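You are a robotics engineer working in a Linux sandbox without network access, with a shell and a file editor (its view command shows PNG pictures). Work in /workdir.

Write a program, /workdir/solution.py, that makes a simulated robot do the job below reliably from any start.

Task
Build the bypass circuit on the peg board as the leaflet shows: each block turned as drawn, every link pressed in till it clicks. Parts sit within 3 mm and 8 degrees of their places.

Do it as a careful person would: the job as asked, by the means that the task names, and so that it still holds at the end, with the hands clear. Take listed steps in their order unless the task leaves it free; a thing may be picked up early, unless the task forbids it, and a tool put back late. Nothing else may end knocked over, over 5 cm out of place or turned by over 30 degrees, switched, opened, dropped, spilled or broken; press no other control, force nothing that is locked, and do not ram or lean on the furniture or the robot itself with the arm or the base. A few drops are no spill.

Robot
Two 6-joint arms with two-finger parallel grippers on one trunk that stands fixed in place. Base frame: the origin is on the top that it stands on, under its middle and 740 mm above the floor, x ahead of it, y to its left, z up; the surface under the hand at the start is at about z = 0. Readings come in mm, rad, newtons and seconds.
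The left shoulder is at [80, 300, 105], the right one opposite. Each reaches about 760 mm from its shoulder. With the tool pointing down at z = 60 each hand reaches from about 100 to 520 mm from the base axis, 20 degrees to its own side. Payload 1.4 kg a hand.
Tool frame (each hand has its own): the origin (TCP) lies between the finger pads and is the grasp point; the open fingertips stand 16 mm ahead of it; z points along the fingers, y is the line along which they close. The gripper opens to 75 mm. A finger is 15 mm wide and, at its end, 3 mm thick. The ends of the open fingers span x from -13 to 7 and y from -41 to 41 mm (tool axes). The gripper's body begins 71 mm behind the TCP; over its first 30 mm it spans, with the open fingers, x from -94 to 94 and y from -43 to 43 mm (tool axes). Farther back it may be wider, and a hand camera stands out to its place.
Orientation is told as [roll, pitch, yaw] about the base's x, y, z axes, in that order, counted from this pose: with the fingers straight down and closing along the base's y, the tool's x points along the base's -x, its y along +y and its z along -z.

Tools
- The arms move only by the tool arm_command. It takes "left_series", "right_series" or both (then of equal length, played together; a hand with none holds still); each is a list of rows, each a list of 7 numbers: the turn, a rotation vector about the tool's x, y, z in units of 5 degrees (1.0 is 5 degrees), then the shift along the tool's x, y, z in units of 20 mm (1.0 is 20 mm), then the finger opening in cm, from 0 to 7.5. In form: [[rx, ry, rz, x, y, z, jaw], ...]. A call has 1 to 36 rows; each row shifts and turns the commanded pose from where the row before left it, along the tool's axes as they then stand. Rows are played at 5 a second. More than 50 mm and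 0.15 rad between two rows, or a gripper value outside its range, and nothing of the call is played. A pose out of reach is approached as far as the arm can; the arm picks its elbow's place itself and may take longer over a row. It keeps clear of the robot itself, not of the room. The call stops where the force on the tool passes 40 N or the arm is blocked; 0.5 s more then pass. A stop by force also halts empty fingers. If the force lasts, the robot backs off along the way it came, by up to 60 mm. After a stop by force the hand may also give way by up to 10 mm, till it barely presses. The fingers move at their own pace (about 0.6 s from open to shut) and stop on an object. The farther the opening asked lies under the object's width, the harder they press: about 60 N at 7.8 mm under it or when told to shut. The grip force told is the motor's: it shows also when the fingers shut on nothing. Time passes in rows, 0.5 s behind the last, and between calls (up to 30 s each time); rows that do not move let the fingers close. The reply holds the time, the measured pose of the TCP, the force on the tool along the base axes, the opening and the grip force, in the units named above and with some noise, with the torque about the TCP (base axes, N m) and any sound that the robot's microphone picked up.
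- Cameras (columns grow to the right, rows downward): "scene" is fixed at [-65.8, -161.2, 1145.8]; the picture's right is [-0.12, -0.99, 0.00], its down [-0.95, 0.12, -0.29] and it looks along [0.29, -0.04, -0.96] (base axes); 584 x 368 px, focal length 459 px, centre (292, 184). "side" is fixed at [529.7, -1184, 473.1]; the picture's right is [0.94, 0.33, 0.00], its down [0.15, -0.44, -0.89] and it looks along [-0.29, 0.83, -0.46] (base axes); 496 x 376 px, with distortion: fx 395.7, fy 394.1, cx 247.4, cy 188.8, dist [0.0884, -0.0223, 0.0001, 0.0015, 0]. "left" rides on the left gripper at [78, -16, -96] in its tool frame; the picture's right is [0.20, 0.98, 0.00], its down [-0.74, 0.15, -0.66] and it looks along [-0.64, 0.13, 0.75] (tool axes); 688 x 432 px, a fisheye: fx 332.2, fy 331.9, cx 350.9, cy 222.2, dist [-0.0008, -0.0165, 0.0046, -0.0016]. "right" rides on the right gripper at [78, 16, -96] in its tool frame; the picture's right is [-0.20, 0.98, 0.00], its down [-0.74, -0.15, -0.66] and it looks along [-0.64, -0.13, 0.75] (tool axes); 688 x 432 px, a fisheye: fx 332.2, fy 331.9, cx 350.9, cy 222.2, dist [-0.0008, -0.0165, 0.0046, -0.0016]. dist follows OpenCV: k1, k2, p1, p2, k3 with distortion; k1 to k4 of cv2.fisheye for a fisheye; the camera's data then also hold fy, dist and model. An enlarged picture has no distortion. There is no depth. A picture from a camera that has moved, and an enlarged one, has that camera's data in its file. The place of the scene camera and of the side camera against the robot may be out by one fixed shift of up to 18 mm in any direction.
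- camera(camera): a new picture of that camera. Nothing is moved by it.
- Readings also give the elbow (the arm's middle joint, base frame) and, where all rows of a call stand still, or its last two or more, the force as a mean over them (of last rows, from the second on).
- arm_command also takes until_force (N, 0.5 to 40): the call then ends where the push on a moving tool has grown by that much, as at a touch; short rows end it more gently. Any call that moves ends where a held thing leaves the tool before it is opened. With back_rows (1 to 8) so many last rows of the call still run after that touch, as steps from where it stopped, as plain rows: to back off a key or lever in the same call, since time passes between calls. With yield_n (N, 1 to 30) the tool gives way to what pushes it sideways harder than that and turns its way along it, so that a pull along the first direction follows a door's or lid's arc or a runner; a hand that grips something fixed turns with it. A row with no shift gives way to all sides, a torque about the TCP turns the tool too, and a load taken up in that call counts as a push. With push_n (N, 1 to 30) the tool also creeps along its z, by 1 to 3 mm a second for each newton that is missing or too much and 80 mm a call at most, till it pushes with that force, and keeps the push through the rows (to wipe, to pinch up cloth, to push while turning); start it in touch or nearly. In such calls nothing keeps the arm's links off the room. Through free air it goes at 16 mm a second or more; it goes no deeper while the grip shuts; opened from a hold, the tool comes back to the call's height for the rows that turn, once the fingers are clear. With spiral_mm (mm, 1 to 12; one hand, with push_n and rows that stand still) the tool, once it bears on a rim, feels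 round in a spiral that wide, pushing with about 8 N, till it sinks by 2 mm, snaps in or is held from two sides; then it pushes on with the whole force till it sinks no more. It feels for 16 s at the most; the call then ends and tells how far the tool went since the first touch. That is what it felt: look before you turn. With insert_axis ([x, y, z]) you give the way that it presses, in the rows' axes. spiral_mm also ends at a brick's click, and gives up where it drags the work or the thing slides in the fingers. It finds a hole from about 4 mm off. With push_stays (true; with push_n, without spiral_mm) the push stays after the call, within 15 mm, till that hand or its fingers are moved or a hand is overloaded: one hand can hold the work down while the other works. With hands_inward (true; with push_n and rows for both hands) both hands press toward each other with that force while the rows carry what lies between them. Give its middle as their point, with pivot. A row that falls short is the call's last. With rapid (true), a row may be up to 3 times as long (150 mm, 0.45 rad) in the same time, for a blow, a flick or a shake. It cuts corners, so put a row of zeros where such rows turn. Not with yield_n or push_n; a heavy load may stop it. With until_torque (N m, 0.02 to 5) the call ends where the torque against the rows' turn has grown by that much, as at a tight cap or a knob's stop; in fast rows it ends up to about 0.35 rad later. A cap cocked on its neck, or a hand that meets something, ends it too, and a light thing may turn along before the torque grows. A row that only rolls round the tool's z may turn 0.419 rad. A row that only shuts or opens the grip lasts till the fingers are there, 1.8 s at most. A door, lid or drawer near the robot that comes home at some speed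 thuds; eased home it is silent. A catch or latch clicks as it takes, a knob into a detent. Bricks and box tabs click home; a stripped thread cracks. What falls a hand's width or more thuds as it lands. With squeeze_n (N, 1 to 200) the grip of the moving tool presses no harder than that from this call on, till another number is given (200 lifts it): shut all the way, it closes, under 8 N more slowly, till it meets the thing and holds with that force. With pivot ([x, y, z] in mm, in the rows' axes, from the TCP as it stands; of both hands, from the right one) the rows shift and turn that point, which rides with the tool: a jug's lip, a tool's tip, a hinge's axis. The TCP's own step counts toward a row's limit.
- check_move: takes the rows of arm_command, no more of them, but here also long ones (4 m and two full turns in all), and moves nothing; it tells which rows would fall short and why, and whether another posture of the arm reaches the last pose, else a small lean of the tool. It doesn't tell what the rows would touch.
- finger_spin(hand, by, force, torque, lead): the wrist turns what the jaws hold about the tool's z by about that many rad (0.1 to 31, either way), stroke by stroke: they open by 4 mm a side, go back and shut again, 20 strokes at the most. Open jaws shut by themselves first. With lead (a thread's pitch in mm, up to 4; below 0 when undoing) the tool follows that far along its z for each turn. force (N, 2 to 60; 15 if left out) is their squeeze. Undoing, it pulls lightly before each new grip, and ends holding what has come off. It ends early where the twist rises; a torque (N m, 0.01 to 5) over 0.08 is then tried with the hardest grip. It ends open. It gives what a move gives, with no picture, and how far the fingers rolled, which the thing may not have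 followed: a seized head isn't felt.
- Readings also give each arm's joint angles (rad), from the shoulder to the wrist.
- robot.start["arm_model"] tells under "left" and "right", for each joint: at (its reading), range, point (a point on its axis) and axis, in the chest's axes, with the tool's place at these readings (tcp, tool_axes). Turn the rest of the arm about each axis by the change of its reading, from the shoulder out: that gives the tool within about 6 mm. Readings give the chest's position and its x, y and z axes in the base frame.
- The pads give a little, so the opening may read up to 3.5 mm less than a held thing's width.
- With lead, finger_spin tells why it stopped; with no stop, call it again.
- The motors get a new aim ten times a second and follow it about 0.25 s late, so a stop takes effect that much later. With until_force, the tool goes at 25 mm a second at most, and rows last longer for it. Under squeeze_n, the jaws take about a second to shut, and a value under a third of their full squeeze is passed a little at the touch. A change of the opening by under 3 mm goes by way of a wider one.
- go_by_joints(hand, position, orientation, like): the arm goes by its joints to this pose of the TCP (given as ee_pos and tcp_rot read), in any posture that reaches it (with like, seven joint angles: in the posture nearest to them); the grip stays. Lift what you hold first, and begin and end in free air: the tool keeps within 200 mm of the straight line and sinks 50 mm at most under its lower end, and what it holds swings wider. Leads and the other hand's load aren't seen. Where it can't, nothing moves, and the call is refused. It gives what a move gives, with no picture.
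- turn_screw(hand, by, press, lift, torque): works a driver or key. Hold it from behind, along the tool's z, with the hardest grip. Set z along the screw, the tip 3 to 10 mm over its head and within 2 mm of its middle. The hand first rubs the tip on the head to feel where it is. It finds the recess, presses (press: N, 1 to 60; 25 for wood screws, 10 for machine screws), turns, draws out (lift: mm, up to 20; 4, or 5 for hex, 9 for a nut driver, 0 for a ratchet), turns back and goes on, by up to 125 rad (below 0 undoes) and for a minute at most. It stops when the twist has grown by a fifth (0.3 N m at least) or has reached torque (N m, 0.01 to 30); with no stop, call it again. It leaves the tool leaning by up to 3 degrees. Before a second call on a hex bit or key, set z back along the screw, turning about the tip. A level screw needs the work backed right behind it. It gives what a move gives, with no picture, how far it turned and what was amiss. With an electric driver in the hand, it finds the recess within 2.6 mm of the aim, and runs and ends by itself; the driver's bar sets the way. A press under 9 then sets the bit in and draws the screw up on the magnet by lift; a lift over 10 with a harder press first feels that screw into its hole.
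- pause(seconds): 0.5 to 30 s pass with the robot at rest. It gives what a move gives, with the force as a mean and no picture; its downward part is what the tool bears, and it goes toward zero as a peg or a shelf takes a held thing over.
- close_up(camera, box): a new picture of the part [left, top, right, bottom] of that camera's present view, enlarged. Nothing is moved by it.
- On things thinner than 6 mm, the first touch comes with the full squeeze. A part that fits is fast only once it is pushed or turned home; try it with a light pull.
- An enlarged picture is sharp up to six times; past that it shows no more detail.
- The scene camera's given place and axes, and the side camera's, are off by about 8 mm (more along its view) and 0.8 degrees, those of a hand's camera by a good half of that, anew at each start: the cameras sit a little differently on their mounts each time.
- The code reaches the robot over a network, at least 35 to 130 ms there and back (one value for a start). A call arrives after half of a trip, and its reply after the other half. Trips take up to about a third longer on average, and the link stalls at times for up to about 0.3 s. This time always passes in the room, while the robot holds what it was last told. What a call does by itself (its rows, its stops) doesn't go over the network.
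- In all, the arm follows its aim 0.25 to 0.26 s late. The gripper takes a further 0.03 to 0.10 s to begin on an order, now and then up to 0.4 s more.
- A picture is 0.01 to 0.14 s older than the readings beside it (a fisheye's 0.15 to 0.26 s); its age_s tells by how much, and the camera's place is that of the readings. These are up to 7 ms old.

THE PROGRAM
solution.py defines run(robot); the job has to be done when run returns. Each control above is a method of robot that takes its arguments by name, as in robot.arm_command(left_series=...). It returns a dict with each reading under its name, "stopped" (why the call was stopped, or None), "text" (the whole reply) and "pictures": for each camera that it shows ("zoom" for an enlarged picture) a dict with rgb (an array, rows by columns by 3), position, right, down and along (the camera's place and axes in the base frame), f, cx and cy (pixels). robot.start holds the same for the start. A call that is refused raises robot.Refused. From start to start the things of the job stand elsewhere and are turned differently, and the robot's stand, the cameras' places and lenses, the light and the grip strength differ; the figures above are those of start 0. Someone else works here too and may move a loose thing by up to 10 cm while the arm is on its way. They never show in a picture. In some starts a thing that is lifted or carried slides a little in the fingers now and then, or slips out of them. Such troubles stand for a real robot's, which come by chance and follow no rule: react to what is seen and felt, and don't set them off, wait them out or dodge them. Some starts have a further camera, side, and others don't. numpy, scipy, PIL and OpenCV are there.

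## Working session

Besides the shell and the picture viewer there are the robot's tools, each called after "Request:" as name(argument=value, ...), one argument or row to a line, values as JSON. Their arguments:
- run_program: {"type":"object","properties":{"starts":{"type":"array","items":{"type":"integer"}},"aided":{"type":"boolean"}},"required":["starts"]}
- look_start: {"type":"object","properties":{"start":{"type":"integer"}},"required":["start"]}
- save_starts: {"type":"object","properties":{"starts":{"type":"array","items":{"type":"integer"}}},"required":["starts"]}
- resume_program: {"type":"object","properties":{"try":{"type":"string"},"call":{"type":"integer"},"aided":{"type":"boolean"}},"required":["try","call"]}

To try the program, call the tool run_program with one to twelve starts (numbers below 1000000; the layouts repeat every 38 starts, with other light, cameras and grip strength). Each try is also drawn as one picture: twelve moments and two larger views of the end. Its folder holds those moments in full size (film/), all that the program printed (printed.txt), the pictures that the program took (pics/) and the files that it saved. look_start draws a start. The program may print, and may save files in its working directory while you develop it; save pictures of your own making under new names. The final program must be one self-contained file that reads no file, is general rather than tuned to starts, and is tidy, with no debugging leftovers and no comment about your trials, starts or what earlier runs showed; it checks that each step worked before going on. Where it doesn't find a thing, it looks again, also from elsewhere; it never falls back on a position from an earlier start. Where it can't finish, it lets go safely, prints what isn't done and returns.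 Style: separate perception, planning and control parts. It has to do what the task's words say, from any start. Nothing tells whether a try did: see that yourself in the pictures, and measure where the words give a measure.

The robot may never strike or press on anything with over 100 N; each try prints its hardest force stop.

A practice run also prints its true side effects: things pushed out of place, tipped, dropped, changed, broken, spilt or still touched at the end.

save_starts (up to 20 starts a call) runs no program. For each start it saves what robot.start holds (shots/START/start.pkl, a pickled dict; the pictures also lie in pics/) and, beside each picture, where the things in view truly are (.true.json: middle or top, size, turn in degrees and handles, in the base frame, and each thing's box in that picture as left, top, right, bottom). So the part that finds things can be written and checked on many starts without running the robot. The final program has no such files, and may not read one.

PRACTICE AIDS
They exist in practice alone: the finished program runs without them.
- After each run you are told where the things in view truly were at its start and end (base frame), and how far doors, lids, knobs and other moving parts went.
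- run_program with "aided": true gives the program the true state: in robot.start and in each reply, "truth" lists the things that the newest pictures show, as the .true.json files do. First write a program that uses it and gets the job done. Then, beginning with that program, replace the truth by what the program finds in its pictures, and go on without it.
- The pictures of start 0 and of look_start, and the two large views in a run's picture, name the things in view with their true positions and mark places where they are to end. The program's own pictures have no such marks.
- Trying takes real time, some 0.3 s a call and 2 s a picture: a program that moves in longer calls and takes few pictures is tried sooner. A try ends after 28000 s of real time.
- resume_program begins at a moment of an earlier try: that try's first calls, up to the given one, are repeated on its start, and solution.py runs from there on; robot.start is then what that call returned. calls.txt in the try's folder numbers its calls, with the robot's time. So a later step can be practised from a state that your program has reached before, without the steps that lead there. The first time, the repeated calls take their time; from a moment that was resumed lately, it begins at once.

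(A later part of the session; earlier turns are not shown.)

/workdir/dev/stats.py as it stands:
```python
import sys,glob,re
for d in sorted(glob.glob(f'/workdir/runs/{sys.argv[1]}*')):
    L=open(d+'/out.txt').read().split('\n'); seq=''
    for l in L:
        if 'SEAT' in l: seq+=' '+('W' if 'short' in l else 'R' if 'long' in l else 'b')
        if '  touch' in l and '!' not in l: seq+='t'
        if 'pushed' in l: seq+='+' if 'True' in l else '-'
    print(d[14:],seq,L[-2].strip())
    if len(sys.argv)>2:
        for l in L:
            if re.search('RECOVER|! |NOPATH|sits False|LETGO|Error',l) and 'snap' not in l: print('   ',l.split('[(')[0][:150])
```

```bash
cd /workdir; cp -r src /tmp/src_026; cd dev; for s in 6 7 16 18; do python3 stats.py 026_start$s; done; cat ../src/70_job.py
```

```text
026_start6  b+ b+ b+ b+ b+ b+ b+ b+ b+ b+ W+ R+ R+ R+ W-+ W+ W+ W-+ W+ R+ 821 1198  END real 1287
026_start7  b+ b+ b+ b+ b+ b+ b+ b+ b+ b+ R+ R+ R+ W+ W-+ W+ W+ W+ R+ W+ 771 1206  END real 1231
026_start16  b+ b+ b+ b+ b+ b+ b+ b+ b b+ b+ R+ W+ R+ W+ W+ W+ W+ R+ W+ R+ 850 1295  END real 1377
026_start18  b+ b+ b+ b+ b+ b+ b+ b+ b+ b+ R+ R+ W+ W+ W+ W+ R+ W+ W+ R+ 888 1395  END real 1444
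# ======================================================================
# Control: the job
# ======================================================================

MOST_ATTEMPTS = 10        # on one part
MOST_SETBACKS = 25        # between two seated parts


class Job(Handler):
    """Fetches the parts one by one and seats them, step by step as the leaflet has it."""

    def __init__(self, rig):
        super().__init__(rig)
        self.chores = collections.deque()   # looks to take as soon as the hands are free

    def open_slots(self):
        """The open slots of the first step that has any."""
        slots = [slot for slot in SLOTS if slot not in self.layout.filled]
        return [slot for slot in slots if slot.step == slots[0].step]

    def planner(self, part, slots, care):
        return Planner(self.layout, part, slots, {side: arm.joints for side, arm in self.arms.items()}, care)

    def choose(self, parts, sides=(1, -1)):
        """The best plan for one of the parts and one of the hands, or None."""
        def cost(plan):
            return plan.cost + plan.part.attempts + max(0.0, 130 - plan.part.score) / 10

        for care, direct_only in itertools.product(CARES, (True, False)):
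            planners = (self.planner(part, self.open_slots(), care) for part in parts)
            plans = filter(None, (planner.plan(sides, direct_only) for planner in planners))
            if plan := min(plans if direct_only else itertools.islice(plans, 2), key=cost, default=None):
                return plan
        return None

    def candidates(self):
        """The loose parts that lie in the way of the open slots, or else those that belong into them."""
        slots, parts = self.open_slots(), [part for part in self.layout.loose if part.attempts < MOST_ATTEMPTS]
        room = Room([Body(slot.kind.berth, self.layout.board @ slot.pose) for slot in slots])
        in_the_way = [part for part in parts if room.clearance([part.body], 0.0) < 0]
        return sorted(in_the_way or [part for part in parts if any(slot.kind is part.kind for slot in slots)],
                      key=lambda part: (part.attempts, -part.score))

    def lose(self, part):
        """Forget a part that isn't where it should be, and look for it round there."""
        self.layout.forget(part)
        self.chores.append(functools.partial(self.inspect, part.centre, part.kind))

    def look_closely(self, plan, keeps_hand):
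        """Go to the hover posture of a plan and see the part from there; gives a fresh plan for it."""
        arm, part = self.arms[plan.side], plan.part
        self.park(self.arms[-arm.side])
        arm.jaw = looking_width(plan.grasp)
        self.travel(arm, plan.hover)
        if part not in self.see_parts(arm, arm.picture(), part.centre, 100):
            self.lose(part)
            raise Trouble(f"the {part.kind.name} isn't where it was")
        fresh = (keeps_hand and self.choose([part], [arm.side])) or self.choose([part])
        if fresh is None:
            raise Trouble(f"no grasp was found on the {part.kind.name}")
        return fresh

    def fetch(self, parts):
        """Pick up one of the parts, after a close look at it."""
        if (plan := self.choose(parts)) is None:
            parts[0].attempts += 4
            parts[0].misses.clear()
            self.chores.append(functools.partial(self.inspect, parts[0].centre, parts[0].kind))
            raise Trouble(f"there is no way to take the {parts[0].kind.name}")
        plan.part.attempts += 1
        try:
            for looks_left in (2, 1, 0):
                arm, plan = self.arms[plan.side], self.look_closely(plan, looks_left < 2)
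                distance, angle = pose_gap(arm.tool, forward(plan.side, plan.hover))
                is_in_place = distance < 15 and angle < 10 * DEG
                if plan.side == arm.side and (is_in_place or not looks_left):
                    if not is_in_place:
                        self.travel(arm, plan.hover)
                    return self.pick(arm, plan)
            raise Trouble(f"neither hand is sure of the {plan.part.kind.name}")
        except Trouble:
            plan.part.misses.append(plan.part.pose @ plan.grasp.entry)
            raise

    def deliver(self, arm):
        """Bring the held part into a slot, onto the table or into the other hand; after two failures, put it down."""
        part, other = arm.part, self.arms[-arm.side]
        arm.deliveries += 1
        if arm.deliveries > 4:
            self.lose(replace(part, pose=arm.load[0].pose))
            self.let_go(arm)
            return
        self.park(other)
        self.see_load(arm, arm.picture())
        hopeful = arm.deliveries <= 2
        planners = (self.planner(part, self.open_slots() * hopeful, care) for care in CARES[:2])
        delivery = next(filter(None, (planner.delivery(arm.side, arm.grasp, hopeful) for planner in planners)), None)
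        if delivery is None:
            raise Trouble(f"there is no place for the {part.kind.name} as it is held")
        if delivery.taken:
            self.hand_over(arm, delivery)
            other.deliveries = 0 if part.kind.is_link else 2   # a block's print has to be seen on the table first
            return
        self.travel(arm, arm.posture.joints_for(lifted(delivery.target @ arm.grasp.pose, HOVER), -0.1))
        if delivery.slot is None:
            self.set_down(arm, delivery.target)
        elif self.seat(arm, delivery.slot, inverse(self.layout.board) @ delivery.target):
            arm.set_jaw(75)
            self.check([delivery.slot], [(arm, arm.picture())])
        else:
            arm.deliveries = 2
            self.chores.extend([self.check_all, functools.partial(self.inspect, delivery.target[:3, 3])])
            raise Trouble(f"the {delivery.slot} didn't go in")

    def check(self, slots, pictures=()):
        """Make sure that these slots hold their parts; one that doesn't is open again."""
        for slot in self.misfits(slots, pictures) if slots else ():
            print(f"The {slot} doesn't sit right.")
            self.layout.filled.remove(slot)
            self.lose(Part(slot.kind, self.layout.board @ slot.pose, score=200.0))

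    def check_all(self):
        self.check(self.layout.uncovered())

    def next_action(self, search):
        """What to do next, or None if there is nothing left to do or to try."""
        for arm in self.arms.values():
            if arm.part:
                return functools.partial(self.deliver, arm)
        if self.chores:
            return self.chores.popleft()
        if not self.open_slots():
            return None
        if parts := self.candidates():
            return functools.partial(self.fetch, parts)
        for part in self.layout.loose:
            part.attempts = max(0, part.attempts - 1)
        return next(search, None)

    def build(self):
        most_filled, setbacks, search = -1, 0, None
        while setbacks < MOST_SETBACKS:
            if len(self.layout.filled) > most_filled:
                most_filled, setbacks = len(self.layout.filled), 0
                search = self.search({slot.kind for slot in self.open_slots()})
                if most_filled in (sum(not slot.kind.is_link for slot in SLOTS), len(SLOTS)):
                    self.chores.append(self.check_all)
            if (action := self.next_action(search)) is None:
                return
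            try:
                action()
                setbacks += 0.1
            except Trouble as trouble:
                print(f"Trouble: {trouble}.")
                setbacks += 1
                for part in self.steady():
                    self.lose(part)

    def finish(self):
        """Leave the hands empty and clear, and tell how far the job got."""
        for arm in self.arms.values():
            with contextlib.suppress(Trouble):
                if arm.part:
                    self.let_go(arm)
                self.park(arm)
        undone = [str(slot) for slot in SLOTS if slot not in self.layout.filled]
        print("Not done: " + "; ".join(undone) + "." if undone else "The circuit is built.")


def run(robot):
    job = Job(Rig(robot))
    try:
        job.set_up()
        job.build()
    except Trouble as trouble:
        print(f"Giving up: {trouble}.")
    finally:
        job.finish()
```

View /workdir/runs/026_start16/film.png

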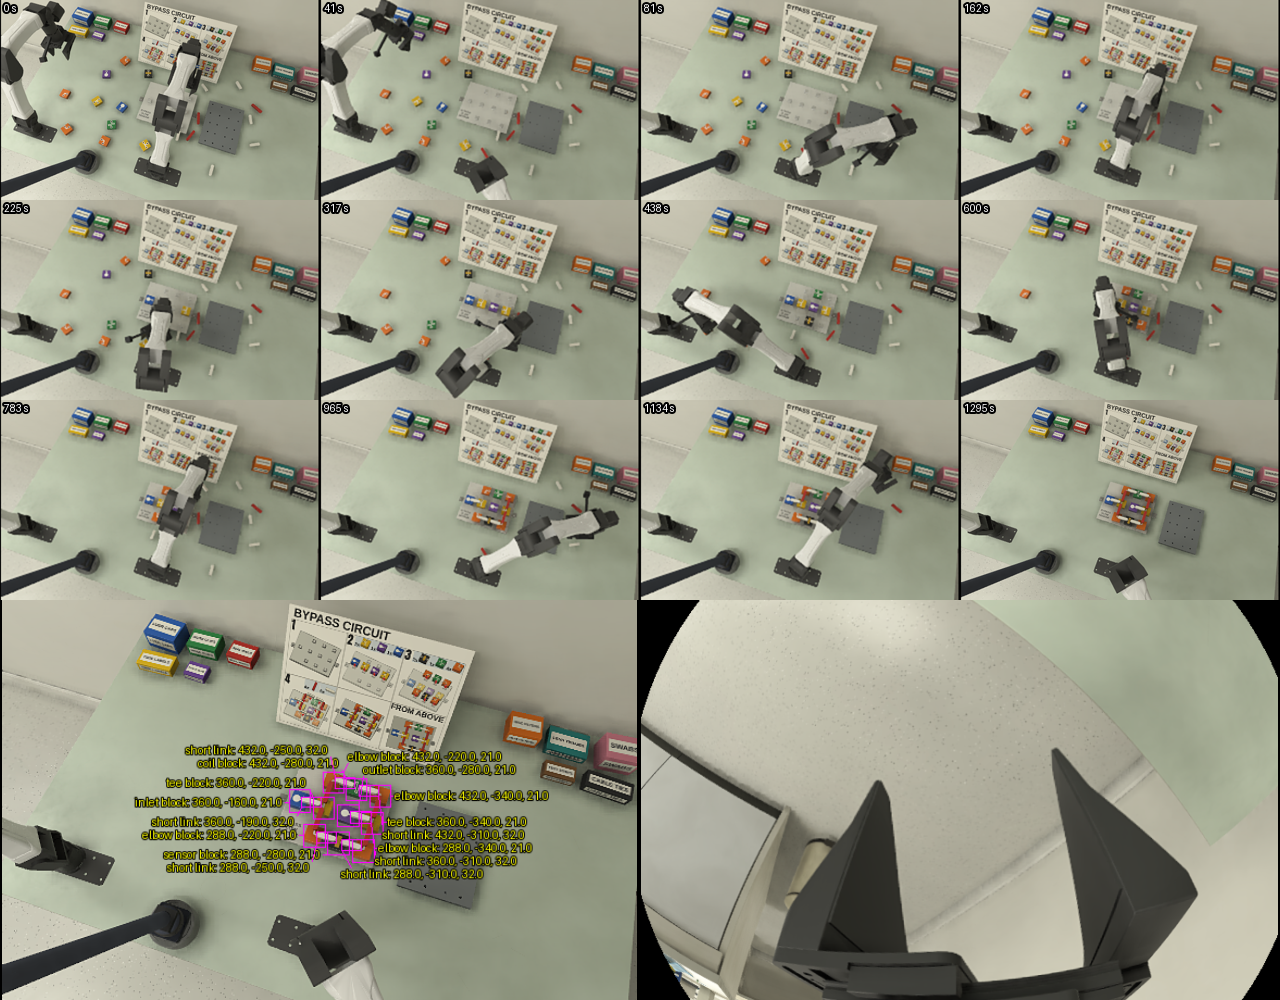

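```bash
cd /workdir; grep -n "Trouble" runs/026_start16/out.txt; n=$(grep -n "met something" runs/026_start16/out.txt | head -1 | cut -d: -f1); sed -n "$((n-40)),$((n+45))p" runs/026_start16/out.txt | cut -c1-220
```

```text
 234  391  plan 0s 1 ('R', 'sen(505,-106,8 up 16 s272)', 'axis', 1, 'g0.5 c1.0 care0')
 239  399   grip off [ 0.3 -0.   0.1 -1.2 -0.7 -0. ]
 244  404   load p243 39.4 new [-0.1  0.1  0.  -0.2 -0.  -2.6]
 245  409  SEAT sensor block at (-72, -30) on the board real 434
 250  413   load p249 39.4 m [-0. -0. -0.  0.  0. -0.]
 250  413   board p249 0.83 1492 [-0.1  0.1 -0.1  0.7 -0.3  0.5] doubt [0.1 0.1 0.1 0.3 0.4 0.4]
 254  418   push from [-0.   0.3 11. ] [-0.   0.5  0.3] 
 256  421   pushed True [-0.5  0.1  0.2] 3.0/0.8/0N 0.2/0.6/1N 
 261  426   board p261 0.80 2117 [-0.2 -0.1  0.1  0.7  0.7  0.1] doubt [0.1 0.1 0.1 0.3 0.3 0.3]
 261  426  plan 0s 4 ('R', 'elb(113,157,8 up -31 s167)', 'axis', 1, 'g0.0 c1.8 care0')
 265  438   parts p265 1s elb(112,157,10 up -32 s220)
 265  438  plan 0s 1 ('R', 'elb(112,157,10 up -32 s220)', 'axis', 1, 'g0.0 c0.6 care0')
 270  445   grip off [ 0.  -0.2  0.1  0.2  0.3  0.2]
 275  450   load p274 39.6 new [-0.   0.1 -0.   1.  -0.1 -0.5]
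 277  459  SEAT elbow block at (-72, -90) on the board real 485
 282  463   load p281 39.6 m [-0. -0.  0.  0.  0. -0.]
 282  463   board p281 0.84 1537 [ 0.1 -0.3 -0.   0.9 -0.1  0.1] doubt [0.1 0.1 0.1 0.3 0.4 0.3]
 285  467   push from [-0.1 -0.3 11. ] [ 0.  -0.  -0.2] 
 288  471   pushed True [ 0.2 -0.5  0.2] 3.8/0.4/-0N 1.2/0.4/0N 0.2/0.5/11N 
 293  478   board p293 0.81 1945 [ 0.1 -0.2  0.1  0.2 -0.3 -0.2] doubt [0.1 0.1 0.1 0.3 0.3 0.2]
 293  478  plan 0s 3 ('R', 'elb(114,-30,9 up 85 s146)', 'axis', 0, 'g0.5 c2.2 care0')
 297  486   parts p297 1s elb(115,-31,8 up 85 s227)
 297  486  plan 0s 1 ('R', 'elb(115,-31,8 up 85 s227)', 'axis', 0, 'g0.5 c1.2 care0')
 302  494   grip off [ 0.1  0.1 -0.2  1.5  1.   0.4]
 307  498   load p306 39.6 new [-0.3 -0.1  0.2  0.8 -0.1 -0.9]
 309  506  SEAT elbow block at (72, 30) on the board real 537
 314  510   load p313 39.6 m [-0.  0.  0. -0.  0. -0.]
 314  510   board p313 0.86 1331 [ 0.  -0.2 -0.1 -0.5 -0.   0.2] doubt [0.1 0.1 0.1 0.3 0.3 0.3]
 316  513   push from [ 0.1 -0.5 12.2] [-0.   0.1 -0.2] 
 320  518   pushed True [ 0.5 -0.3 -0.2] 6.4/0.8/0N 5.2/0.7/1N 1.1/0.4/-0N -0.2/0.5/3N 
 325  524   board p325 0.87 1519 [-0.1 -0.   0.  -0.2 -0.7  0.3] doubt [0.1 0.1 0.1 0.3 0.3 0.3]
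 325  524  plan 0s 2 ('R', 'elb(542,37,8 up -117 s184)', 'axis', 1, 'g3.6 c4.8 care0')
 328  529   parts p328 1s elb(539,37,8 up -117 s204)
 328  529  plan 0s 1 ('R', 'elb(539,37,8 up -117 s204)', 'axis', 1, 'g3.6 c4.2 care0')
 333  537   grip off [-0.1  0.3  0.1  2.8 -0.1  1.7]
 338  542   load p337 39.6 new [-0.2 -0.  -0.1  1.   0.1 -1. ]
 339  548  SEAT elbow block at (-72, 30) on the board real 584
 344  551   load p343 39.6 m [ -0.2   2.8  -0.4 -11.1  -0.2  -6.6]
 344  551   board p343 0.80 1516 [-0.3 -0.  -0.2 -0.3 -0.1  0.4] doubt [0.1 0.1 0.1 0.3 0.3 0.3]
 347  556    ! stopped in row 4 (right hand): touch  10.0 [[-0.6, 0.2, -0.1]]
 347  556  RECOVER the right hand met something on its way [(75.0, array([-110.4,  490. ,  157.9])), (39.6, array([ 289.3, -228.4,   42.5]))]
 352  559   load p351 39.6 m [ 0.3  0.7 -0.1 -1.3 -0.8  2. ]
 352  559  RECOVER there is no place for the elbow block as it is held [(75.0, array([-110.4,  490. ,  157.9])), (39.6, array([ 289.4, -228.5,   42.5]))]
 357  569   load p356 39.6 m [ 0.1 -0.2  0.1  0.6 -0.1 -0.8]
 357  569  RECOVER there is no place for the elbow block as it is held [(75.0, array([-110.4,  490. ,  157.9])), (39.6, array([ 289.8, -228.7,   42.7]))]
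 362  574   load p361 39.6 m [ 0. -0.  0.  0. -0. -0.]
 362  574  RECOVER there is no place for the elbow block as it is held [(75.0, array([-110.4,  490. ,  157.9])), (39.6, array([ 289.8, -228.7,   42.7]))]
 364  578  LOSE elb(291,-216,46 up -91 s204)
 364  578   forget elb(291,-216,46 up -91 s204)
 364  578  LETGO
 365  579    ! stopped in row 3 (right hand): touch  10.0 [[-0.3, -0.4, -0.6]]
 367  581  INSPECT [ 291.1 -216.1   45.7]
 370  587   parts p370 2s elb(292,-221,20 up -91 s205) sho(211,-230,12 up -2 s154)
 370  587  plan 0s 1 ('R', 'elb(292,-221,20 up -91 s205)', 'axis', 1, 'g0.0 c1.7 care0')
 373  591   parts p373 2s elb(292,-220,20 up -90 s206) sho(211,-230,13 up -2 s158)
 373  591  plan 0s 1 ('R', 'elb(292,-220,20 up -90 s206)', 'axis', 1, 'g0.0 c1.1 care0')
 378  599   grip off [-0.3 -0.2 -0.2 -0.5  0.9  0.6]
 383  603   load p382 39.6 new [ 0.3  0.2  0.3  0.4  0.1 -0.8]
 384  604  SEAT elbow block at (-72, 30) on the board real 669
 389  608   load p388 39.6 m [ 0. -0.  0. -0.  0. -0.]
 389  608   board p388 0.84 1586 [ 0.1 -0.   0.2  0.4  0.3  0.7] doubt [0.1 0.1 0.1 0.2 0.3 0.2]
 394  614   push from [-0.7  0.4  8.9] [-0.1 -0.1 -0.3] 
 396  617   pushed True [-0.1  0.4  0.6] 3.3/0.7/0N 0.6/0.4/0N 
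 401  622   board p401 0.85 1891 [ 0.   0.1  0.1 -0.2  0.2  0.1] doubt [0.1 0.1 0.1 0.2 0.3 0.2]
 401  622  plan 0s 1 ('L', 'elb(274,248,8 up 177 s190)', 'axis', 1, 'g0.0 c9.2 care0')
 407  643   parts p407 1s elb(274,248,7 up 177 s220)
 407  643  plan 0s 1 ('L', 'elb(274,248,7 up 177 s220)', 'axis', 1, 'g0.0 c8.1 care0')
 412  651   grip off [ 0.1 -0.  -0.1 -0.2 -0.9 -0.4]
 417  655   load p416 39.6 new [ 0.1  0.1  0.1  0.2  0.2 -0.8]
 418  661  SETDOWN [330. -50.   0.] up
 421  662   load p420 39.6 m [-0. -0. -0.  0. -0. -0.]
 427  671  plan 0s 1 ('R', 'elb(330,-50,9 up 30 s220)', 'axis', 1, 'g0.0 c1.7 care0')
 435  702   parts p435 1s elb(330,-49,9 up 30 s219)
 435  702  plan 0s 1 ('R', 'elb(330,-49,9 up 30 s219)', 'axis', 1, 'g0.0 c0.5 care0')
 440  710   grip off [0.  0.  0.1 0.6 0.2 0.9]
 445  714   load p444 39.6 new [ 0.   0.2  0.5  0.5 -0.  -1. ]
 447  721  SEAT elbow block at (72, -90) on the board real 786
 452  725   load p451 39.6 m [ 0. -0. -0.  0. -0.  0.]
 452  725   board p451 0.82 1637 [-0.4 -0.   0.2  0.  -0.4 -0.4] doubt [0.1 0.1 0.1 0.2 0.3 0.2]
 456  730   push from [0.7 0.3 9.4] [ 0.2 -0.3 -0.1] 
 459  734   pushed True [-0.4 -0.6 -0.3] 3.1/0.7/0N 1.5/0.7/0N -0.3/0.7/8N 
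 464  741   board p464 0.82 2002 [-0.2  0.1  0.1  0.  -0.3 -0.1] doubt [0.1 0.1 0.1 0.2 0.3 0.2]
 464  741  CHECKALL
 467  744   board p467 0.80 2534 [-0.1  0.1  0.1  0.5 -0.5  0. ] doubt [0.1 0.  0.  0.3 0.2 0.2]
 467  744   sits False elbow block at (72, 30) on the board
 467  744   sits None elbow block at (-72, 30) on the board
```

```bash
cd /workdir; cat src/68_handler.py
```

```text
# ======================================================================
# Control: picking, passing on and seating
# ======================================================================

WRIST_GIVE = 0.2          # mm for each newton, which the readings don't show
ENTERED = 4.5             # a part that is less high above its place is on its peg or in its holes


class Handler(Scout):
    """The moves of the hands on the parts."""

    def pick(self, arm, plan):
        """Take a part from the hover posture above it."""
        part, target = plan.part, plan.part.pose @ plan.grasp.entry
        arm.jaw = plan.grasp.span + 2 * plan.care.gap
        arm.approach(target, target[:3, 2], (24, 12, 5, 1.5, 0))
        arm.grip(part, plan.grasp)
        self.layout.loose.remove(part)
        arm.line(backed(target, HOVER), 8.0)

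    def set_down(self, arm, place):
        part = arm.part
        self.see_load(arm, arm.picture())
        target = place @ arm.grasp.pose
        for height in (20, 10, 4, 0.5):
            if arm.advance(target, DOWNWARD, height):
                break
        part.pose, part.doubt, part.misses = place, 2.0, []
        self.layout.loose.append(part)
        arm.release(8.0)
        arm.line(lifted(target, HOVER), 8.0)

    def let_go(self, arm):
        """Lower the held part onto whatever is under it, and leave it there."""
        start, corners = arm.tool, apply(arm.load[0].pose, arm.part.kind.bounds.corners)
        with contextlib.suppress(Trouble):
            arm.line(lifted(start, -corners[:, 2].min()), 4.0, force=TOUCH)
        arm.release(8.0)
        arm.line(start, 8.0)

    def hand_over(self, giver, delivery):
        """Pass the held part to the other hand, in which it is upright when that points down."""
        taker, part, taken = self.arms[-giver.side], giver.part, delivery.taken
        self.travel(giver, giver.posture.joints_for(delivery.target @ giver.grasp.pose, -0.1))
        self.see_load(giver, giver.picture())
        place = giver.load[0].pose
        taker.jaw = taken.width + 2 * MEETING_GAP
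        self.travel(taker, taker.posture.joints_for(backed(place @ taken.pose, MEETING_RUN), -0.1), 32.0)
        fingers = [body for arm in (giver, taker) for body in gripper_blockers(arm.tool, arm.opening, 0.5)]
        part.pose = fit_offered(*taker.two_views(giver.load[0], taker.picture()), fingers, part.kind, place)
        target = part.pose @ taken.pose
        taker.approach(target, target[:3, 2], (25, 12, 5, 1.5, 0))
        taker.grip(part, taken)
        part.pose = shift(*place[:2, 3], 0)
        giver.release(MEETING_GAP)
        giver.line(backed(giver.tool, MEETING_RUN), 8.0)

    def sight(self, arm, in_board, amendment):
        """Come down over the slot; gives the tool's pose that seats the held part."""
        target = planned = self.layout.board @ in_board @ arm.grasp.pose @ amendment
        for _ in range(3):
            arm.approach(target, DOWNWARD, (26, 19))
            picture = arm.picture()
            self.see_load(arm, picture)
            board = self.see_board(arm, picture)
            former = target
            target = (self.layout.board if board is None else board) @ in_board @ arm.grasp.pose @ amendment
            if pose_gap(planned, target)[1] > 10 * DEG:
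                raise Trouble(f"the {arm.part.kind.name} swung in the {arm.name} hand")
            distance, angle = pose_gap(former, target)
            if distance < 4 and angle < 4 * DEG:
                break
            arm.line(lifted(target, 32), 6.0)
        return target

    @staticmethod
    def line_up(arm, target):
        """Creep down till the held part is just above its peg or its holes, and again if it isn't true to them."""
        for run_up in ((), (23.0, 19.0), (23.0, 19.0)):
            if run_up:
                arm.line(lifted(target, 29), 6.0)
            for aim in (*run_up, 16.0, 13.5, 11.8, 10.5, 9.5):
                touched = arm.advance(target, DOWNWARD, aim)
                height, miss = arm.load_error(target)
                if touched or height < (12.5 if miss < 0.7 else 9.5):
                    break
            if miss < (1.2 if arm.part.kind.is_link else 1.7):
                return

    def press(self, arm, target):
        """Press the held part down step by step, but not once it slides aside or stands firm.

        Gives None when it is home, which a link tells by a click, or else the height at which it got stuck.
        """
        clicks, is_link = self.rig.clicks, arm.part.kind.is_link
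        arm.line(lifted(target, 3.0), 1.4, force=TOUCH)
        for steps in itertools.count():
            reading, miss = arm.load_error(target)
            height = reading + WRIST_GIVE * max(0.0, arm.push)
            if self.rig.clicks > clicks or (not is_link and reading < 1.0):
                return None
            has_entered = height < ENTERED
            most_miss, most_push, most_steps = (3.0, 26.0, 7) if has_entered else (1.8 if is_link else 3.0, 14.5, 4)
            if miss > most_miss or arm.push > most_push or steps >= most_steps:
                return None if has_entered and not is_link else height
            arm.line(lifted(arm.tool, -3.0) if has_entered else lifted(target, reading - 3.0), 1.6, force=28.0)

    def seat(self, arm, slot, in_board):
        """Put the held part into its slot; tells whether it went in."""
        amendment = np.eye(4)
        for _ in range(4):
            target = self.sight(arm, in_board, amendment)
            self.line_up(arm, target)
            height = self.press(arm, target)
            if height is None:
                self.layout.filled.append(slot)
                arm.release(6.5)
            elif slot.kind.is_link:
                amendment = amendment @ depth_amendment(arm.tool, arm.camera, height - PIN_LENGTH)
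            arm.line(lifted(target, HOVER), 7.0)
            if height is None or height < ENTERED:
                return height is None
        return False

    def steady(self):
        """After a trouble, see what the hands hold and back them off; gives the parts that fell, where they were."""
        fallen = []
        for arm in sorted(self.arms.values(), key=lambda arm: arm.part is not None):
            arm.set_jaw(arm.jaw)
            if arm.part and arm.opening < 2:
                fallen.append(replace(arm.part, pose=arm.load[0].pose))
                arm.part = None
            if arm.part:
                arm.grasp = replace(arm.grasp, width=arm.opening)
            elif arm.jaw == 0:
                arm.release(6.0)
            if arm.posture.clearance(self.room(arm), arm.joints, 5.0) < 5:
                with contextlib.suppress(Trouble):
                    arm.line(backed(arm.tool, 28), 7.0)
        return fallen
```

```bash
cd /workdir; cat src/60_control.py
```

```text
# ======================================================================
# Control: the arms and their cameras
# ======================================================================

TOUCH = 10.0
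ROW_UNITS = np.array([5 * DEG] * 3 + [20] * 3)
DOWNWARD = np.array([0.0, 0.0, -1.0])


class Trouble(Exception):
    """A step didn't work out."""


class Arm:
    """One arm: where it truly is, what it holds, and the calls that move it."""

    def __init__(self, rig, name):
        self.rig, self.name, self.side = rig, name, SIDES[name]
        self.jaw = self.opening = 75.0
        self.push = 0.0           # the upward force on the tool
        self.part = self.grasp = None
        self.deliveries = 0       # how often it has set out with the held part
        self.play = np.zeros(6)
        self.motor_joints = None

    def read(self, reply):
        told = pose(Rotation.from_euler("xyz", reply[self.name + "_tcp_rot"]).as_matrix() @ DOWN,
                    reply[self.name + "_ee_pos"])
        joints = solve_joints(self.side, told)
        if joints is None:
            angles = np.array(reply[self.name + "_joint angles"])[[0, 1, 3, 4, 5, 6]] - [0, 0, 0, 0, np.pi / 2, 0]
            joints = angles * [-self.side, 1, 1, 1, self.side, self.side]
        if self.motor_joints is not None:
            self.play = np.clip(self.play - (joints - self.motor_joints), -BACKLASH, BACKLASH)
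        self.motor_joints = joints
        self.opening, self.push = reply[self.name + "_grip_width"], reply[self.name + "_ft_force"][2]

    @property
    def link_joints(self):
        return self.motor_joints + self.play

    @property
    def tool(self):
        return self.rig.calibration.tool(self.side, self.link_joints)

    @property
    def joints(self):
        """The joint angles of a faultless arm with its tool where this one's is."""
        joints = solve_joints(self.side, self.tool)
        return self.link_joints + self.rig.calibration.offsets(self.side) if joints is None else joints

    @property
    def camera(self):
        return self.rig.calibration.camera(self.side, self.link_joints)

    @property
    def posture(self):
        load = self.part and Body(self.part.kind.bounds, inverse(self.grasp.pose))
        return Posture(self.side, self.rig.calibration.offsets(self.side), np.clip(self.jaw, self.opening, 75), load)

    @property
    def load(self):
        """The held part as a list of bodies."""
        return [Body(self.part.kind.bounds, self.tool @ inverse(self.grasp.pose), 1.5)] if self.part else []

    @property
    def bodies(self):
        return arm_bodies(self.side, self.joints, self.opening) + self.load

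    def load_error(self, target):
        """How far the held part is above where a pose of the tool would put it, and how far aside its worse end is."""
        ends = apply(inverse(self.grasp.pose), [(side * self.part.kind.size[0] / 2, 0, 0) for side in (-1, 1)])
        errors = apply(self.tool, ends) - apply(target, ends)
        return errors[:, 2].mean(), np.abs(errors[:, :2]).max()

    def holds(self, width):
        return -3.0 < self.opening - width < 2.5

    def check_hold(self):
        if self.part and not self.holds(self.grasp.width):
            raise Trouble(f"the {self.part.kind.name} slipped in the {self.name} hand")

    def _play(self, twists, **options):
        """Play rows; tells whether they were stopped."""
        rows = [[*map(float, twist / ROW_UNITS), min(self.jaw, 75.0) / 10] for twist in twists]
        return bool(self.rig.call("arm_command", **{self.name + "_series": rows}, **options)["stopped"])

    def follow(self, path, force=None):
        """Go through joint angles, one row for each.  With a force, a touch ends it; tells whether one did."""
        for first in range(0, len(path), 24):
            poses = [self.rig.calibration.reading(self.side, self.joints)]
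            for joints in path[first:first + 24]:
                poses += poses_between(poses[-1], self.rig.calibration.reading(self.side, joints), 48.0, 0.145)
            twists = [pose_twist(inverse(a) @ b) for a, b in zip(poses, poses[1:] + poses[-1:])]
            stopped = any(self._play(twists[row:row + 36], **({"until_force": force} if force else {}))
                          for row in range(0, len(twists), 36))
            self.check_hold()
            if stopped and not force:
                raise Trouble(f"the {self.name} arm was stopped: {self.rig.reply['stopped']}")
            if stopped:
                return True
        return False

    def line(self, target, step=15.0, force=None):
        path = line_path(self.posture, self.tool, target, step)
        if path is None:
            raise Trouble(f"the {self.name} hand can't reach its aim")
        return self.follow(path, force)

    def advance(self, target, way, distance):
        """Go to a distance short of a pose along a direction, but not back; tells whether it met something.

        Going back would take the joints through their slack and spoil the aim.
        """
        left = (target[:3, 3] - self.tool[:3, 3]) @ way
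        return self.line(shift(*(-min(distance, left - 0.2) * way)) @ target, 4.0, force=TOUCH)

    def approach(self, target, way, distances):
        """Near a pose along a direction in stages, each of which makes up for the last one's error."""
        touched = any(self.advance(target, way, distance) for distance in distances)
        if touched and (target[:3, 3] - self.tool[:3, 3]) @ way > 4:
            raise Trouble(f"the {self.name} hand met something on its way")

    def set_jaw(self, opening):
        self.jaw = float(opening)
        self._play(np.zeros((2, 6)))

    def grip(self, part, grasp):
        """Shut the fingers on a part.  They square it between them, and leave its other errors as they are."""
        error = pose_twist(inverse(part.pose @ grasp.entry) @ self.tool) * [0, 1, 0, 1, 0, 1]
        self.set_jaw(0)
        if not self.holds(grasp.width):
            raise Trouble(f"the {self.name} hand didn't get the {part.kind.name}")
        self.part, self.deliveries = part, 0
        self.grasp = Grasp(grasp.pose @ twist_pose(error), grasp.axis, grasp.width)

    def release(self, gap):
        self.part = self.grasp = None
        self.set_jaw(self.opening + 2 * gap)

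    def picture(self):
        self.rig.call("pause", seconds=0.5)
        return Picture(self.rig.call("camera", camera=self.name)["pictures"][self.name])

    def two_views(self, body, picture):
        """This hand's present view, and an enlargement of the stretch of it that shows a body."""
        pixels = picture.project(apply(inverse(self.camera) @ body.pose, body.solid.corners))
        half = np.clip(0.5 * np.ptp(pixels, axis=0).max() + 15, 60, 200)
        middle = np.clip((pixels.min(0) + pixels.max(0)) / 2, half, [picture.width - half, picture.height - half])
        corners = np.concatenate([middle - half, middle + half]).tolist()
        close = Picture(self.rig.call("close_up", camera=self.name, box=corners)["pictures"]["zoom"])
        return (picture, self.camera), (close, self.camera)


class Rig:
    """The robot as a whole."""

    def __init__(self, robot):
        self.robot = robot
        self.calibration = Calibration()
        self.arms = {side: Arm(self, name) for name, side in SIDES.items()}
        self.clicks = 0           # links heard going home, less those heard coming out
        self.read(robot.start)

    def read(self, reply):
        self.reply = reply
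        heard = str(reply.get("heard"))
        self.clicks += ("snap" in heard or "click" in heard) - ("pop" in heard)
        for arm in self.arms.values():
            arm.read(reply)

    def call(self, name, **arguments):
        try:
            reply = getattr(self.robot, name)(**arguments)
        except self.robot.Refused as refusal:
            raise Trouble(f"a call was refused: {refusal}") from None
        if "left_ee_pos" in reply:
            self.read(reply)
        return reply

    def scene_picture(self):
        """The scene camera's view at about a pixel to the millimetre."""
        whole = self.call("camera", camera="scene")["pictures"]["scene"]
        scale = min(4, math.ceil(whole["position"][2] / whole["f"] / 1.1))
        size = np.array(whole["rgb"].shape[1::-1]) / scale
        boxes = [[*(size * cell).tolist(), *(size * cell + size).tolist()] for cell in np.ndindex(scale, scale)]
        tiles = [self.call("close_up", camera="scene", box=corners)["pictures"]["zoom"] for corners in boxes]
        return stitched(whole, tiles, scale)
```

```bash
cd /workdir; n=$(grep -n "sits False" runs/026_start16/out.txt | head -1 | cut -d: -f1); sed -n "$((n)),$((n+30))p" runs/026_start16/out.txt | cut -c1-220; cat dev/rl.py; cat dev/trace.py
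```

```text
 467  744   sits False elbow block at (72, 30) on the board
 467  744   sits None elbow block at (-72, 30) on the board
 470  749   board p470 0.79 2629 [ 0.1 -0.  -0.  -0.1 -0.5  0.1] doubt [0.1 0.  0.  0.2 0.2 0.2]
 470  749  plan 1s 9 ('R', 'lon(260,-395,12 up 157 s193)', 'axis', 1, 'g0.0 c1.2 care0')
 473  754   parts p473 2s lon(260,-394,13 up 158 s213) lon(352,-407,13 up 13 s122)
 473  754  plan 0s 1 ('R', 'lon(260,-394,13 up 158 s213)', 'axis', 1, 'g0.0 c1.1 care0')
 478  763   grip off [ 0.1 -0.1 -0.3 -0.7  0.4 -0.2]
 483  767   load p482 11.0 new [ 0.7 -0.6  0.1 -0.3  0.3 -0.3]
 484  770  SEAT long link at (36, -90) on the board real 849
 489  774   load p488 11.0 m [ 0. -0.  0. -0.  0. -0.]
 489  774   board p488 0.86 1701 [ 0.1  0.1  0.1  0.7  0.6 -0.7] doubt [0.1 0.1 0.  0.3 0.2 0.2]
 492  778   push from [ 0.3 -0.  11.2] [-0.   0.1 -0.1] 
 494  781   pushed True [-0.5  0.1  1. ] 2.7/1.0/1N 1.0/0.6/5N 
 499  788   board p499 0.84 1953 [ 0.   0.   0.   0.4  0.2 -0.4] doubt [0.1 0.1 0.  0.3 0.2 0.2]
 499  788  plan 1s 8 ('R', 'sho(141,-517,12 up -2 s136)', 'axis', 1, 'g0.5 c1.7 care0')
 502  794   parts p502 1s sho(139,-519,17 up -2 s128)
 502  794  plan 0s 1 ('R', 'sho(139,-519,17 up -2 s128)', 'axis', 1, 'g0.5 c1.1 care0')
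 507  801   grip off [-0.3  0.6  0.2  0.6  0.4  1.4]
 512  805   load p511 11.0 new [ 0.2  2.4  0.3 -3.1  0.2  2.4]
 514  814  SEAT short link at (0, 60) on the board real 898
 519  817   load p518 11.0 m [ 0. -0.  0.  0. -0.  0.]
 519  817   board p518 0.82 1434 [ 0.1  0.1  0.1  0.3 -0.1  0.4] doubt [0.1 0.1 0.  0.3 0.2 0.2]
 522  821   push from [ 0.6  0.1 12. ] [ 0.  -0.   0.1] [ 1.  0. 12.  0.  3.]
 524  824   pushed True [-0.5 -1.1  0.6] 2.7/0.5/1N 0.6/1.2/8N [0. 0. 1. 1. 3.]
 529  831   board p529 0.81 1753 [ 0.  -0.  -0.1 -0.1 -1.2  0.2] doubt [0.1 0.  0.  0.3 0.2 0.2]
 529  831  plan 1s 7 ('R', 'lon(352,-407,13 up 13 s122)', 'axis', 1, 'g0.5 c1.6 care0')
 532  838   parts p532 3s lon(348,-407,16 up 12 s195)
 532  838  plan 0s 1 ('R', 'lon(348,-407,16 up 12 s195)', 'axis', 1, 'g0.5 c0.8 care0')
 537  848   grip off [ 0.2 -0.1  0.1 -0.2 -0.5 -0.4]
 542  852   load p541 10.8 new [ 0.3 -2.7 -0.4 -1.2  0.3  3.7]
 543  855  SEAT long link at (-36, -90) on the board real 946
from data import *
class Run:
    def __init__(s,name):
        s.dir=glob.glob(f'/workdir/runs/{name}*')[0]; s.log=pickle.load(open(s.dir+'/log.pkl','rb')); s.meta={e[1]:e for e in s.log if e[0] in('pic','scene')}
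    def pic(s,n):
        e=s.meta[n]; rgb=cv2.imread(glob.glob(f'{s.dir}/p{n}.*')[0])[...,::-1].copy()
        if e[0]=='pic': return Picture({**e[2],'rgb':rgb})
        return Picture(dict(rgb=rgb,f=e[2][0],cx=e[3][0]+.5,cy=e[3][1]+.5,position=e[4][:3,3],right=e[4][:3,0],down=e[4][:3,1],along=e[4][:3,2]))
    def get(s,what,n=None): return [e for e in s.log if e[0]==what and (n is None or e[1]==n)]
    def robot(s,n):
        e=s.meta[n]
        if e[0]=='scene': return [b for k in (1,-1) for b in arm_bodies(k,parked(k)+[0,0,0,.05,0,0],75)]
        _,_,_,side,cam,tool,op,q,q2=e; return gripper_blockers(tool,op)+arm_bodies(side,q,op)[:2]+arm_bodies(-side,q2,75)
def restore(d):
    C=Calibration(); C.state=d['state'].copy() if len(d['state'])==34 else np.r_[d['state'][:3],np.zeros(7),d['state'][3:]]
    if d['cov'].shape==C.covariance.shape: C.covariance=d['cov'].copy()
    L=Layout(C); L.rack=d['rack']; L.leaflet=d['leaflet']; L.clutter=[Body(Solid(c,spacing=20.),np.eye(4),5.) for c in d['clutter']]
    L.loose=[Part(NAME[k],p,db,sc) for k,p,db,sc in d['loose']]; L.filled=[SLOTS[i] for i in d['filled']]; L.cell_doubts=d['cell_doubts'].copy() if 'cell_doubts' in d else np.where(d['seen'],3.,np.inf); return L
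def ps(p): return f'{p.kind.name[:3]}({p.centre[0]:.0f},{p.centre[1]:.0f},{p.centre[2]:.0f} {att(p.pose)} {yaw_of(p.pose)/DEG:.0f} s{p.score:.0f})'
def crop(p,cam,kind,T,half=60,k=2,dots=True,bl=()):
    im=overlay(p,cam,[(kind.shape,np.eye(4))],T,bl,k=k) if dots else cv2.resize(p.rgb[...,::-1].copy(),None,fx=k,fy=k,interpolation=cv2.INTER_CUBIC)
    u=np.clip(p.project(apply(inverse(cam)@T,kind.centre)),half,[p.width-half,p.height-half]).astype(int); return im[(u[1]-half)*k:(u[1]+half)*k,(u[0]-half)*k:(u[0]+half)*k].copy()
def label(im,t): cv2.putText(im,t,(2,13),0,.45,(0,255,255),1,cv2.LINE_AA); return im
def sheet(ims,cols,f='/tmp/o.png'):
    ims=list(ims); ims+=[np.zeros_like(ims[0])]*(-len(ims)%cols); cv2.imwrite(f,np.vstack([np.hstack(ims[i:i+cols]) for i in range(0,len(ims),cols)]))
cv2.setNumThreads(1)
import pickle, time, traceback, sys
np.set_printoptions(precision=1,suppress=True,linewidth=200)
OUT=open('out.txt','w'); LOG=[]; T0=time.time(); ST={'calls':0,'pics':0,'clock':0,'depth':0}
def P(*a): print('%4d %4.0f'%(ST['calls'],ST['clock']),' '*ST['depth'],*a,file=OUT,flush=True)
def tw(T): return pose_twist(T)*[57.3,57.3,57.3,1,1,1]
def att(T): return 'up' if T[2,2]>.8 else 'down' if T[2,2]<-.8 else 'lie'
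def ps(p): return f'{p.kind.name[:3]}({p.centre[0]:.0f},{p.centre[1]:.0f},{p.centre[2]:.0f} {att(p.pose)} {yaw_of(p.pose)/DEG:.0f} s{p.score:.0f})'
def hook(owner,name,before=None,after=None):
    f=owner[name] if isinstance(owner,dict) else getattr(owner,name)
    def g(*a,**k):
        if before: before(*a,**k)
        r=f(*a,**k)
        if after: after(r,*a,**k)
        return r
    owner.__setitem__(name,g) if isinstance(owner,dict) else setattr(owner,name,g)
class TimeUp(BaseException): pass
LIMIT=2700
def _call(r,rig,name,**k):
    if time.time()-T0>LIMIT and not ST.get('up'): ST['up']=1; Job.finish=lambda j:print('TIME UP',len(j.layout.filled)); raise TimeUp()
    if name=='arm_command': LOG.append(('cmd',ST['calls']+1,k,{a:b for a,b in r.items() if a not in('text','pictures')}))
    ST['calls']+=1; ST['clock']=r.get('clock',ST['clock'])
    if name in('camera','close_up'): ST['pics']+=1; ST['last']=r['pictures']
    if r.get('truth') and name=='camera': LOG.append(('truth',ST['calls'],r['truth']))
    if any('out of reach' in x for x in r): P('  ! short',[v for x,v in r.items() if 'out of reach' in x][0][:120])
    if (r.get('heard') or r.get('stopped')) and not ST.get('pushing'): P('  !',(r.get('stopped') or '').replace('the force on the tool changed by as much as was asked','touch').split('; the commanded')[0][:150],r.get('heard',''),k.get('until_force'),[r[s+'_ft_force'] for s in SIDES if s+'_series' in k])
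hook(Rig,'call',after=_call)
def _pic(r,arm):
    ST['pic']=r; r.n=ST['calls']; cv2.imwrite(f'p{r.n}.png',r.rgb[...,::-1]); d={k:v for k,v in ST['last'][arm.name].items() if k!='rgb'}
    LOG.append(('pic',r.n,d,arm.side,arm.camera,arm.tool,arm.opening,arm.joints,arm.rig.arms[-arm.side].joints))
hook(Arm,'picture',after=_pic)
def _scene(r,rig): r.n=ST['calls']; cv2.imwrite(f'p{r.n}.png',r.rgb[...,::-1]); LOG.append(('scene',r.n,r.focal,r.centre,r.told))
hook(Rig,'scene_picture',after=_scene)
def snap(L): return dict(state=L.calibration.state.copy(),cov=L.calibration.covariance.copy(),rack=L.rack,leaflet=L.leaflet,clutter=[b.solid.corners for b in L.clutter],loose=[(q.kind.name,q.pose,q.doubt,q.score) for q in L.loose],filled=[SLOTS.index(s) for s in L.filled],cell_doubts=L.cell_doubts.copy())
def _fb(f,L,view,robot,doubt): P(' board p%d'%view[0].n,'%.2f'%f.support,f.count,tw(inverse(L.board)@f.pose),'doubt',doubt*[57,57,57,1,1,1]); LOG.append(('board',view[0].n,view[1],f.pose,snap(L)))
hook(Layout,'fit_board',after=_fb)
def _sp0(L,view,robot,low,high,doubt): LOG.append(('before',view[0].n,view[1],low,high,snap(L),doubt)); ST['t']=time.time()
def _sp(r,L,view,robot,low,high,doubt): P(' parts p%d %.0fs'%(view[0].n,time.time()-ST['t']),*map(ps,r)); LOG.append(('parts',view[0].n,view[1],[(q.kind.name,q.pose) for q in r]))
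hook(Layout,'see_parts',_sp0,_sp)
def _zoom(r,arm,body,picture):
    r=r[1][0]; r.n=ST['calls']; cv2.imwrite(f'p{r.n}.jpg',r.rgb[...,::-1],[1,96]); d={k:v for k,v in ST['last']['zoom'].items() if k!='rgb'}
    LOG.append(('pic',r.n,d,arm.side,arm.camera,arm.tool,arm.opening,arm.joints,arm.rig.arms[-arm.side].joints))
hook(Arm,'two_views',after=_zoom)
hook(globals(),'fit_offered',after=lambda r,wide,close,f,k,place:(P(' offered p%d'%wide[0].n,wide[1][:3,:3].T@(apply(r,k.centre)-apply(place,k.centre))),LOG.append(('offered',wide[0].n,wide[1],k.name,r,place))))
def _fl(r,view,close,tool,opening,kind,held,m): P(' load p%d'%view[0].n,opening,'m' if m else 'new','NONE' if r is None else tw(r@inverse(held))); LOG.append(('load',view[0].n,view[1],kind.name,tool@(held if r is None else r),tool@held,m))
hook(globals(),'fit_load',after=_fl)
hook(globals(),'fit_fingers',after=lambda f,view,tool,o:P(' fingers %.2f'%f.support,tw(inverse(tool)@f.pose)))
hook(globals(),'locate',after=lambda f,*a:P(' locate %.2f'%f.support,tw(f.pose)))
hook(globals(),'find_path',after=lambda r,po,room,a,b,w:r is None and (P(' NOPATH',w,a,b),LOG.append(('nopath',0,po.side,a,b,po.opening))))
hook(Layout,'sits',after=lambda r,L,view,robot,board,slot:(r or P(' sits',r,slot),LOG.append(('sits',view[0].n,view[1],slot.kind.name,board@slot.pose,r))))
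def _ch(p,job,parts): P('plan %.0fs'%(time.time()-ST['t']),len(parts),p and ('LR'[p.side<0],ps(p.part),'axis',p.grasp.axis,'g%.1f c%.1f care%d'%(p.grasp.cost,p.cost,CARES.index(p.care))))
hook(Job,'choose',lambda *a:ST.update(t=time.time()),lambda p,job,parts,*a:_ch(p,job,parts))
hook(globals(),'held_attitude',after=lambda r,c,t,o,k,held:r is held or P(' ROLLED',tw(inverse(held)@r)))
hook(Arm,'grip',before=lambda arm,part,grasp:P(' grip off',tw(inverse(part.pose@grasp.entry)@arm.tool)))
def _tr(job,arm):
    T=job.rig.reply.get('truth'); c=apply(arm.load[0].pose,[0,0,9]) if arm.part else None
    o=[t for t in T or () if t['name']=='outlet block']
    if not o or c is None or arm.part.kind is not WHITE_LINK: return ''
    s=np.array(o[0]['centre'][:2])+[0,30]+[ST['slot'].x,ST['slot'].y]
    t=min([t for t in T if t['name']=='short link'],key=lambda t:np.linalg.norm(t['centre'][:2]-s),default=None)
    return t and np.r_[t['centre'][:2]-s,t['centre'][2]-32,t['yaw']%180-90,t['tilt']]
def _p0(job,arm,T,*a): ST.update(pushing=1,steps=[]); P(' push from',arm.tool[:3,3]-T[:3,3],tw(inverse(T)@arm.tool)[:3],_tr(job,arm))
def _p1(r,job,arm,T,*a): ST.update(pushing=0); P(' pushed',r is None or 'False h%.1f'%r,arm.tool[:3,3]-T[:3,3],' '.join(ST['steps']),_tr(job,arm))
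hook(Job,'press',_p0,_p1)
hook(Arm,'load_error',after=lambda r,arm,T:ST.get('pushing') and ST['steps'].append('%.1f/%.1f/%.0fN'%(*r,arm.rig.reply[arm.name+'_ft_force'][2])))
hook(Job,'seat',lambda job,arm,slot,*a:ST.update(slot=slot))
hook(Job,'seat',lambda job,arm,slot,*a:P('SEAT',slot,'real %.0f'%(time.time()-T0)))
hook(Job,'set_down',lambda job,arm,T:P('SETDOWN',T[:3,3],att(T)))
hook(Job,'hand_over',lambda job,arm,d:P('HANDOVER',d.target[:3,3]))
hook(Job,'lose',lambda job,p:P('LOSE',ps(p)))
hook(Job,'inspect',lambda job,p,k=None:P('INSPECT',p))
hook(Job,'survey',lambda job:P('SURVEY'))
hook(Job,'check_all',lambda job:P('CHECKALL'))
hook(Job,'let_go',lambda job,arm:P('LETGO'))
hook(Layout,'forget',lambda L,p:P(' forget',ps(p)))
hook(Job,'look_further',lambda job,c,a:P('FURTHER',len(c)))
hook(Job,'steady',lambda job:P('RECOVER',sys.exc_info()[1],[(a.opening,a.tool[:3,3]) for a in job.arms.values()]))
hook(Job,'set_up',after=lambda r,job:P('SETUP',job.calibration.state[:3],[job.calibration.offsets(s)/DEG for s in (1,-1)],'real %.0f'%(time.time()-T0)))
_run=run
def run(robot):
    try: _run(robot)
    except TimeUp: P('TIME UP')
    except BaseException: P(traceback.format_exc()); raise
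    finally: P('END real %.0f'%(time.time()-T0)); pickle.dump(LOG,open('log.pkl','wb'))
```

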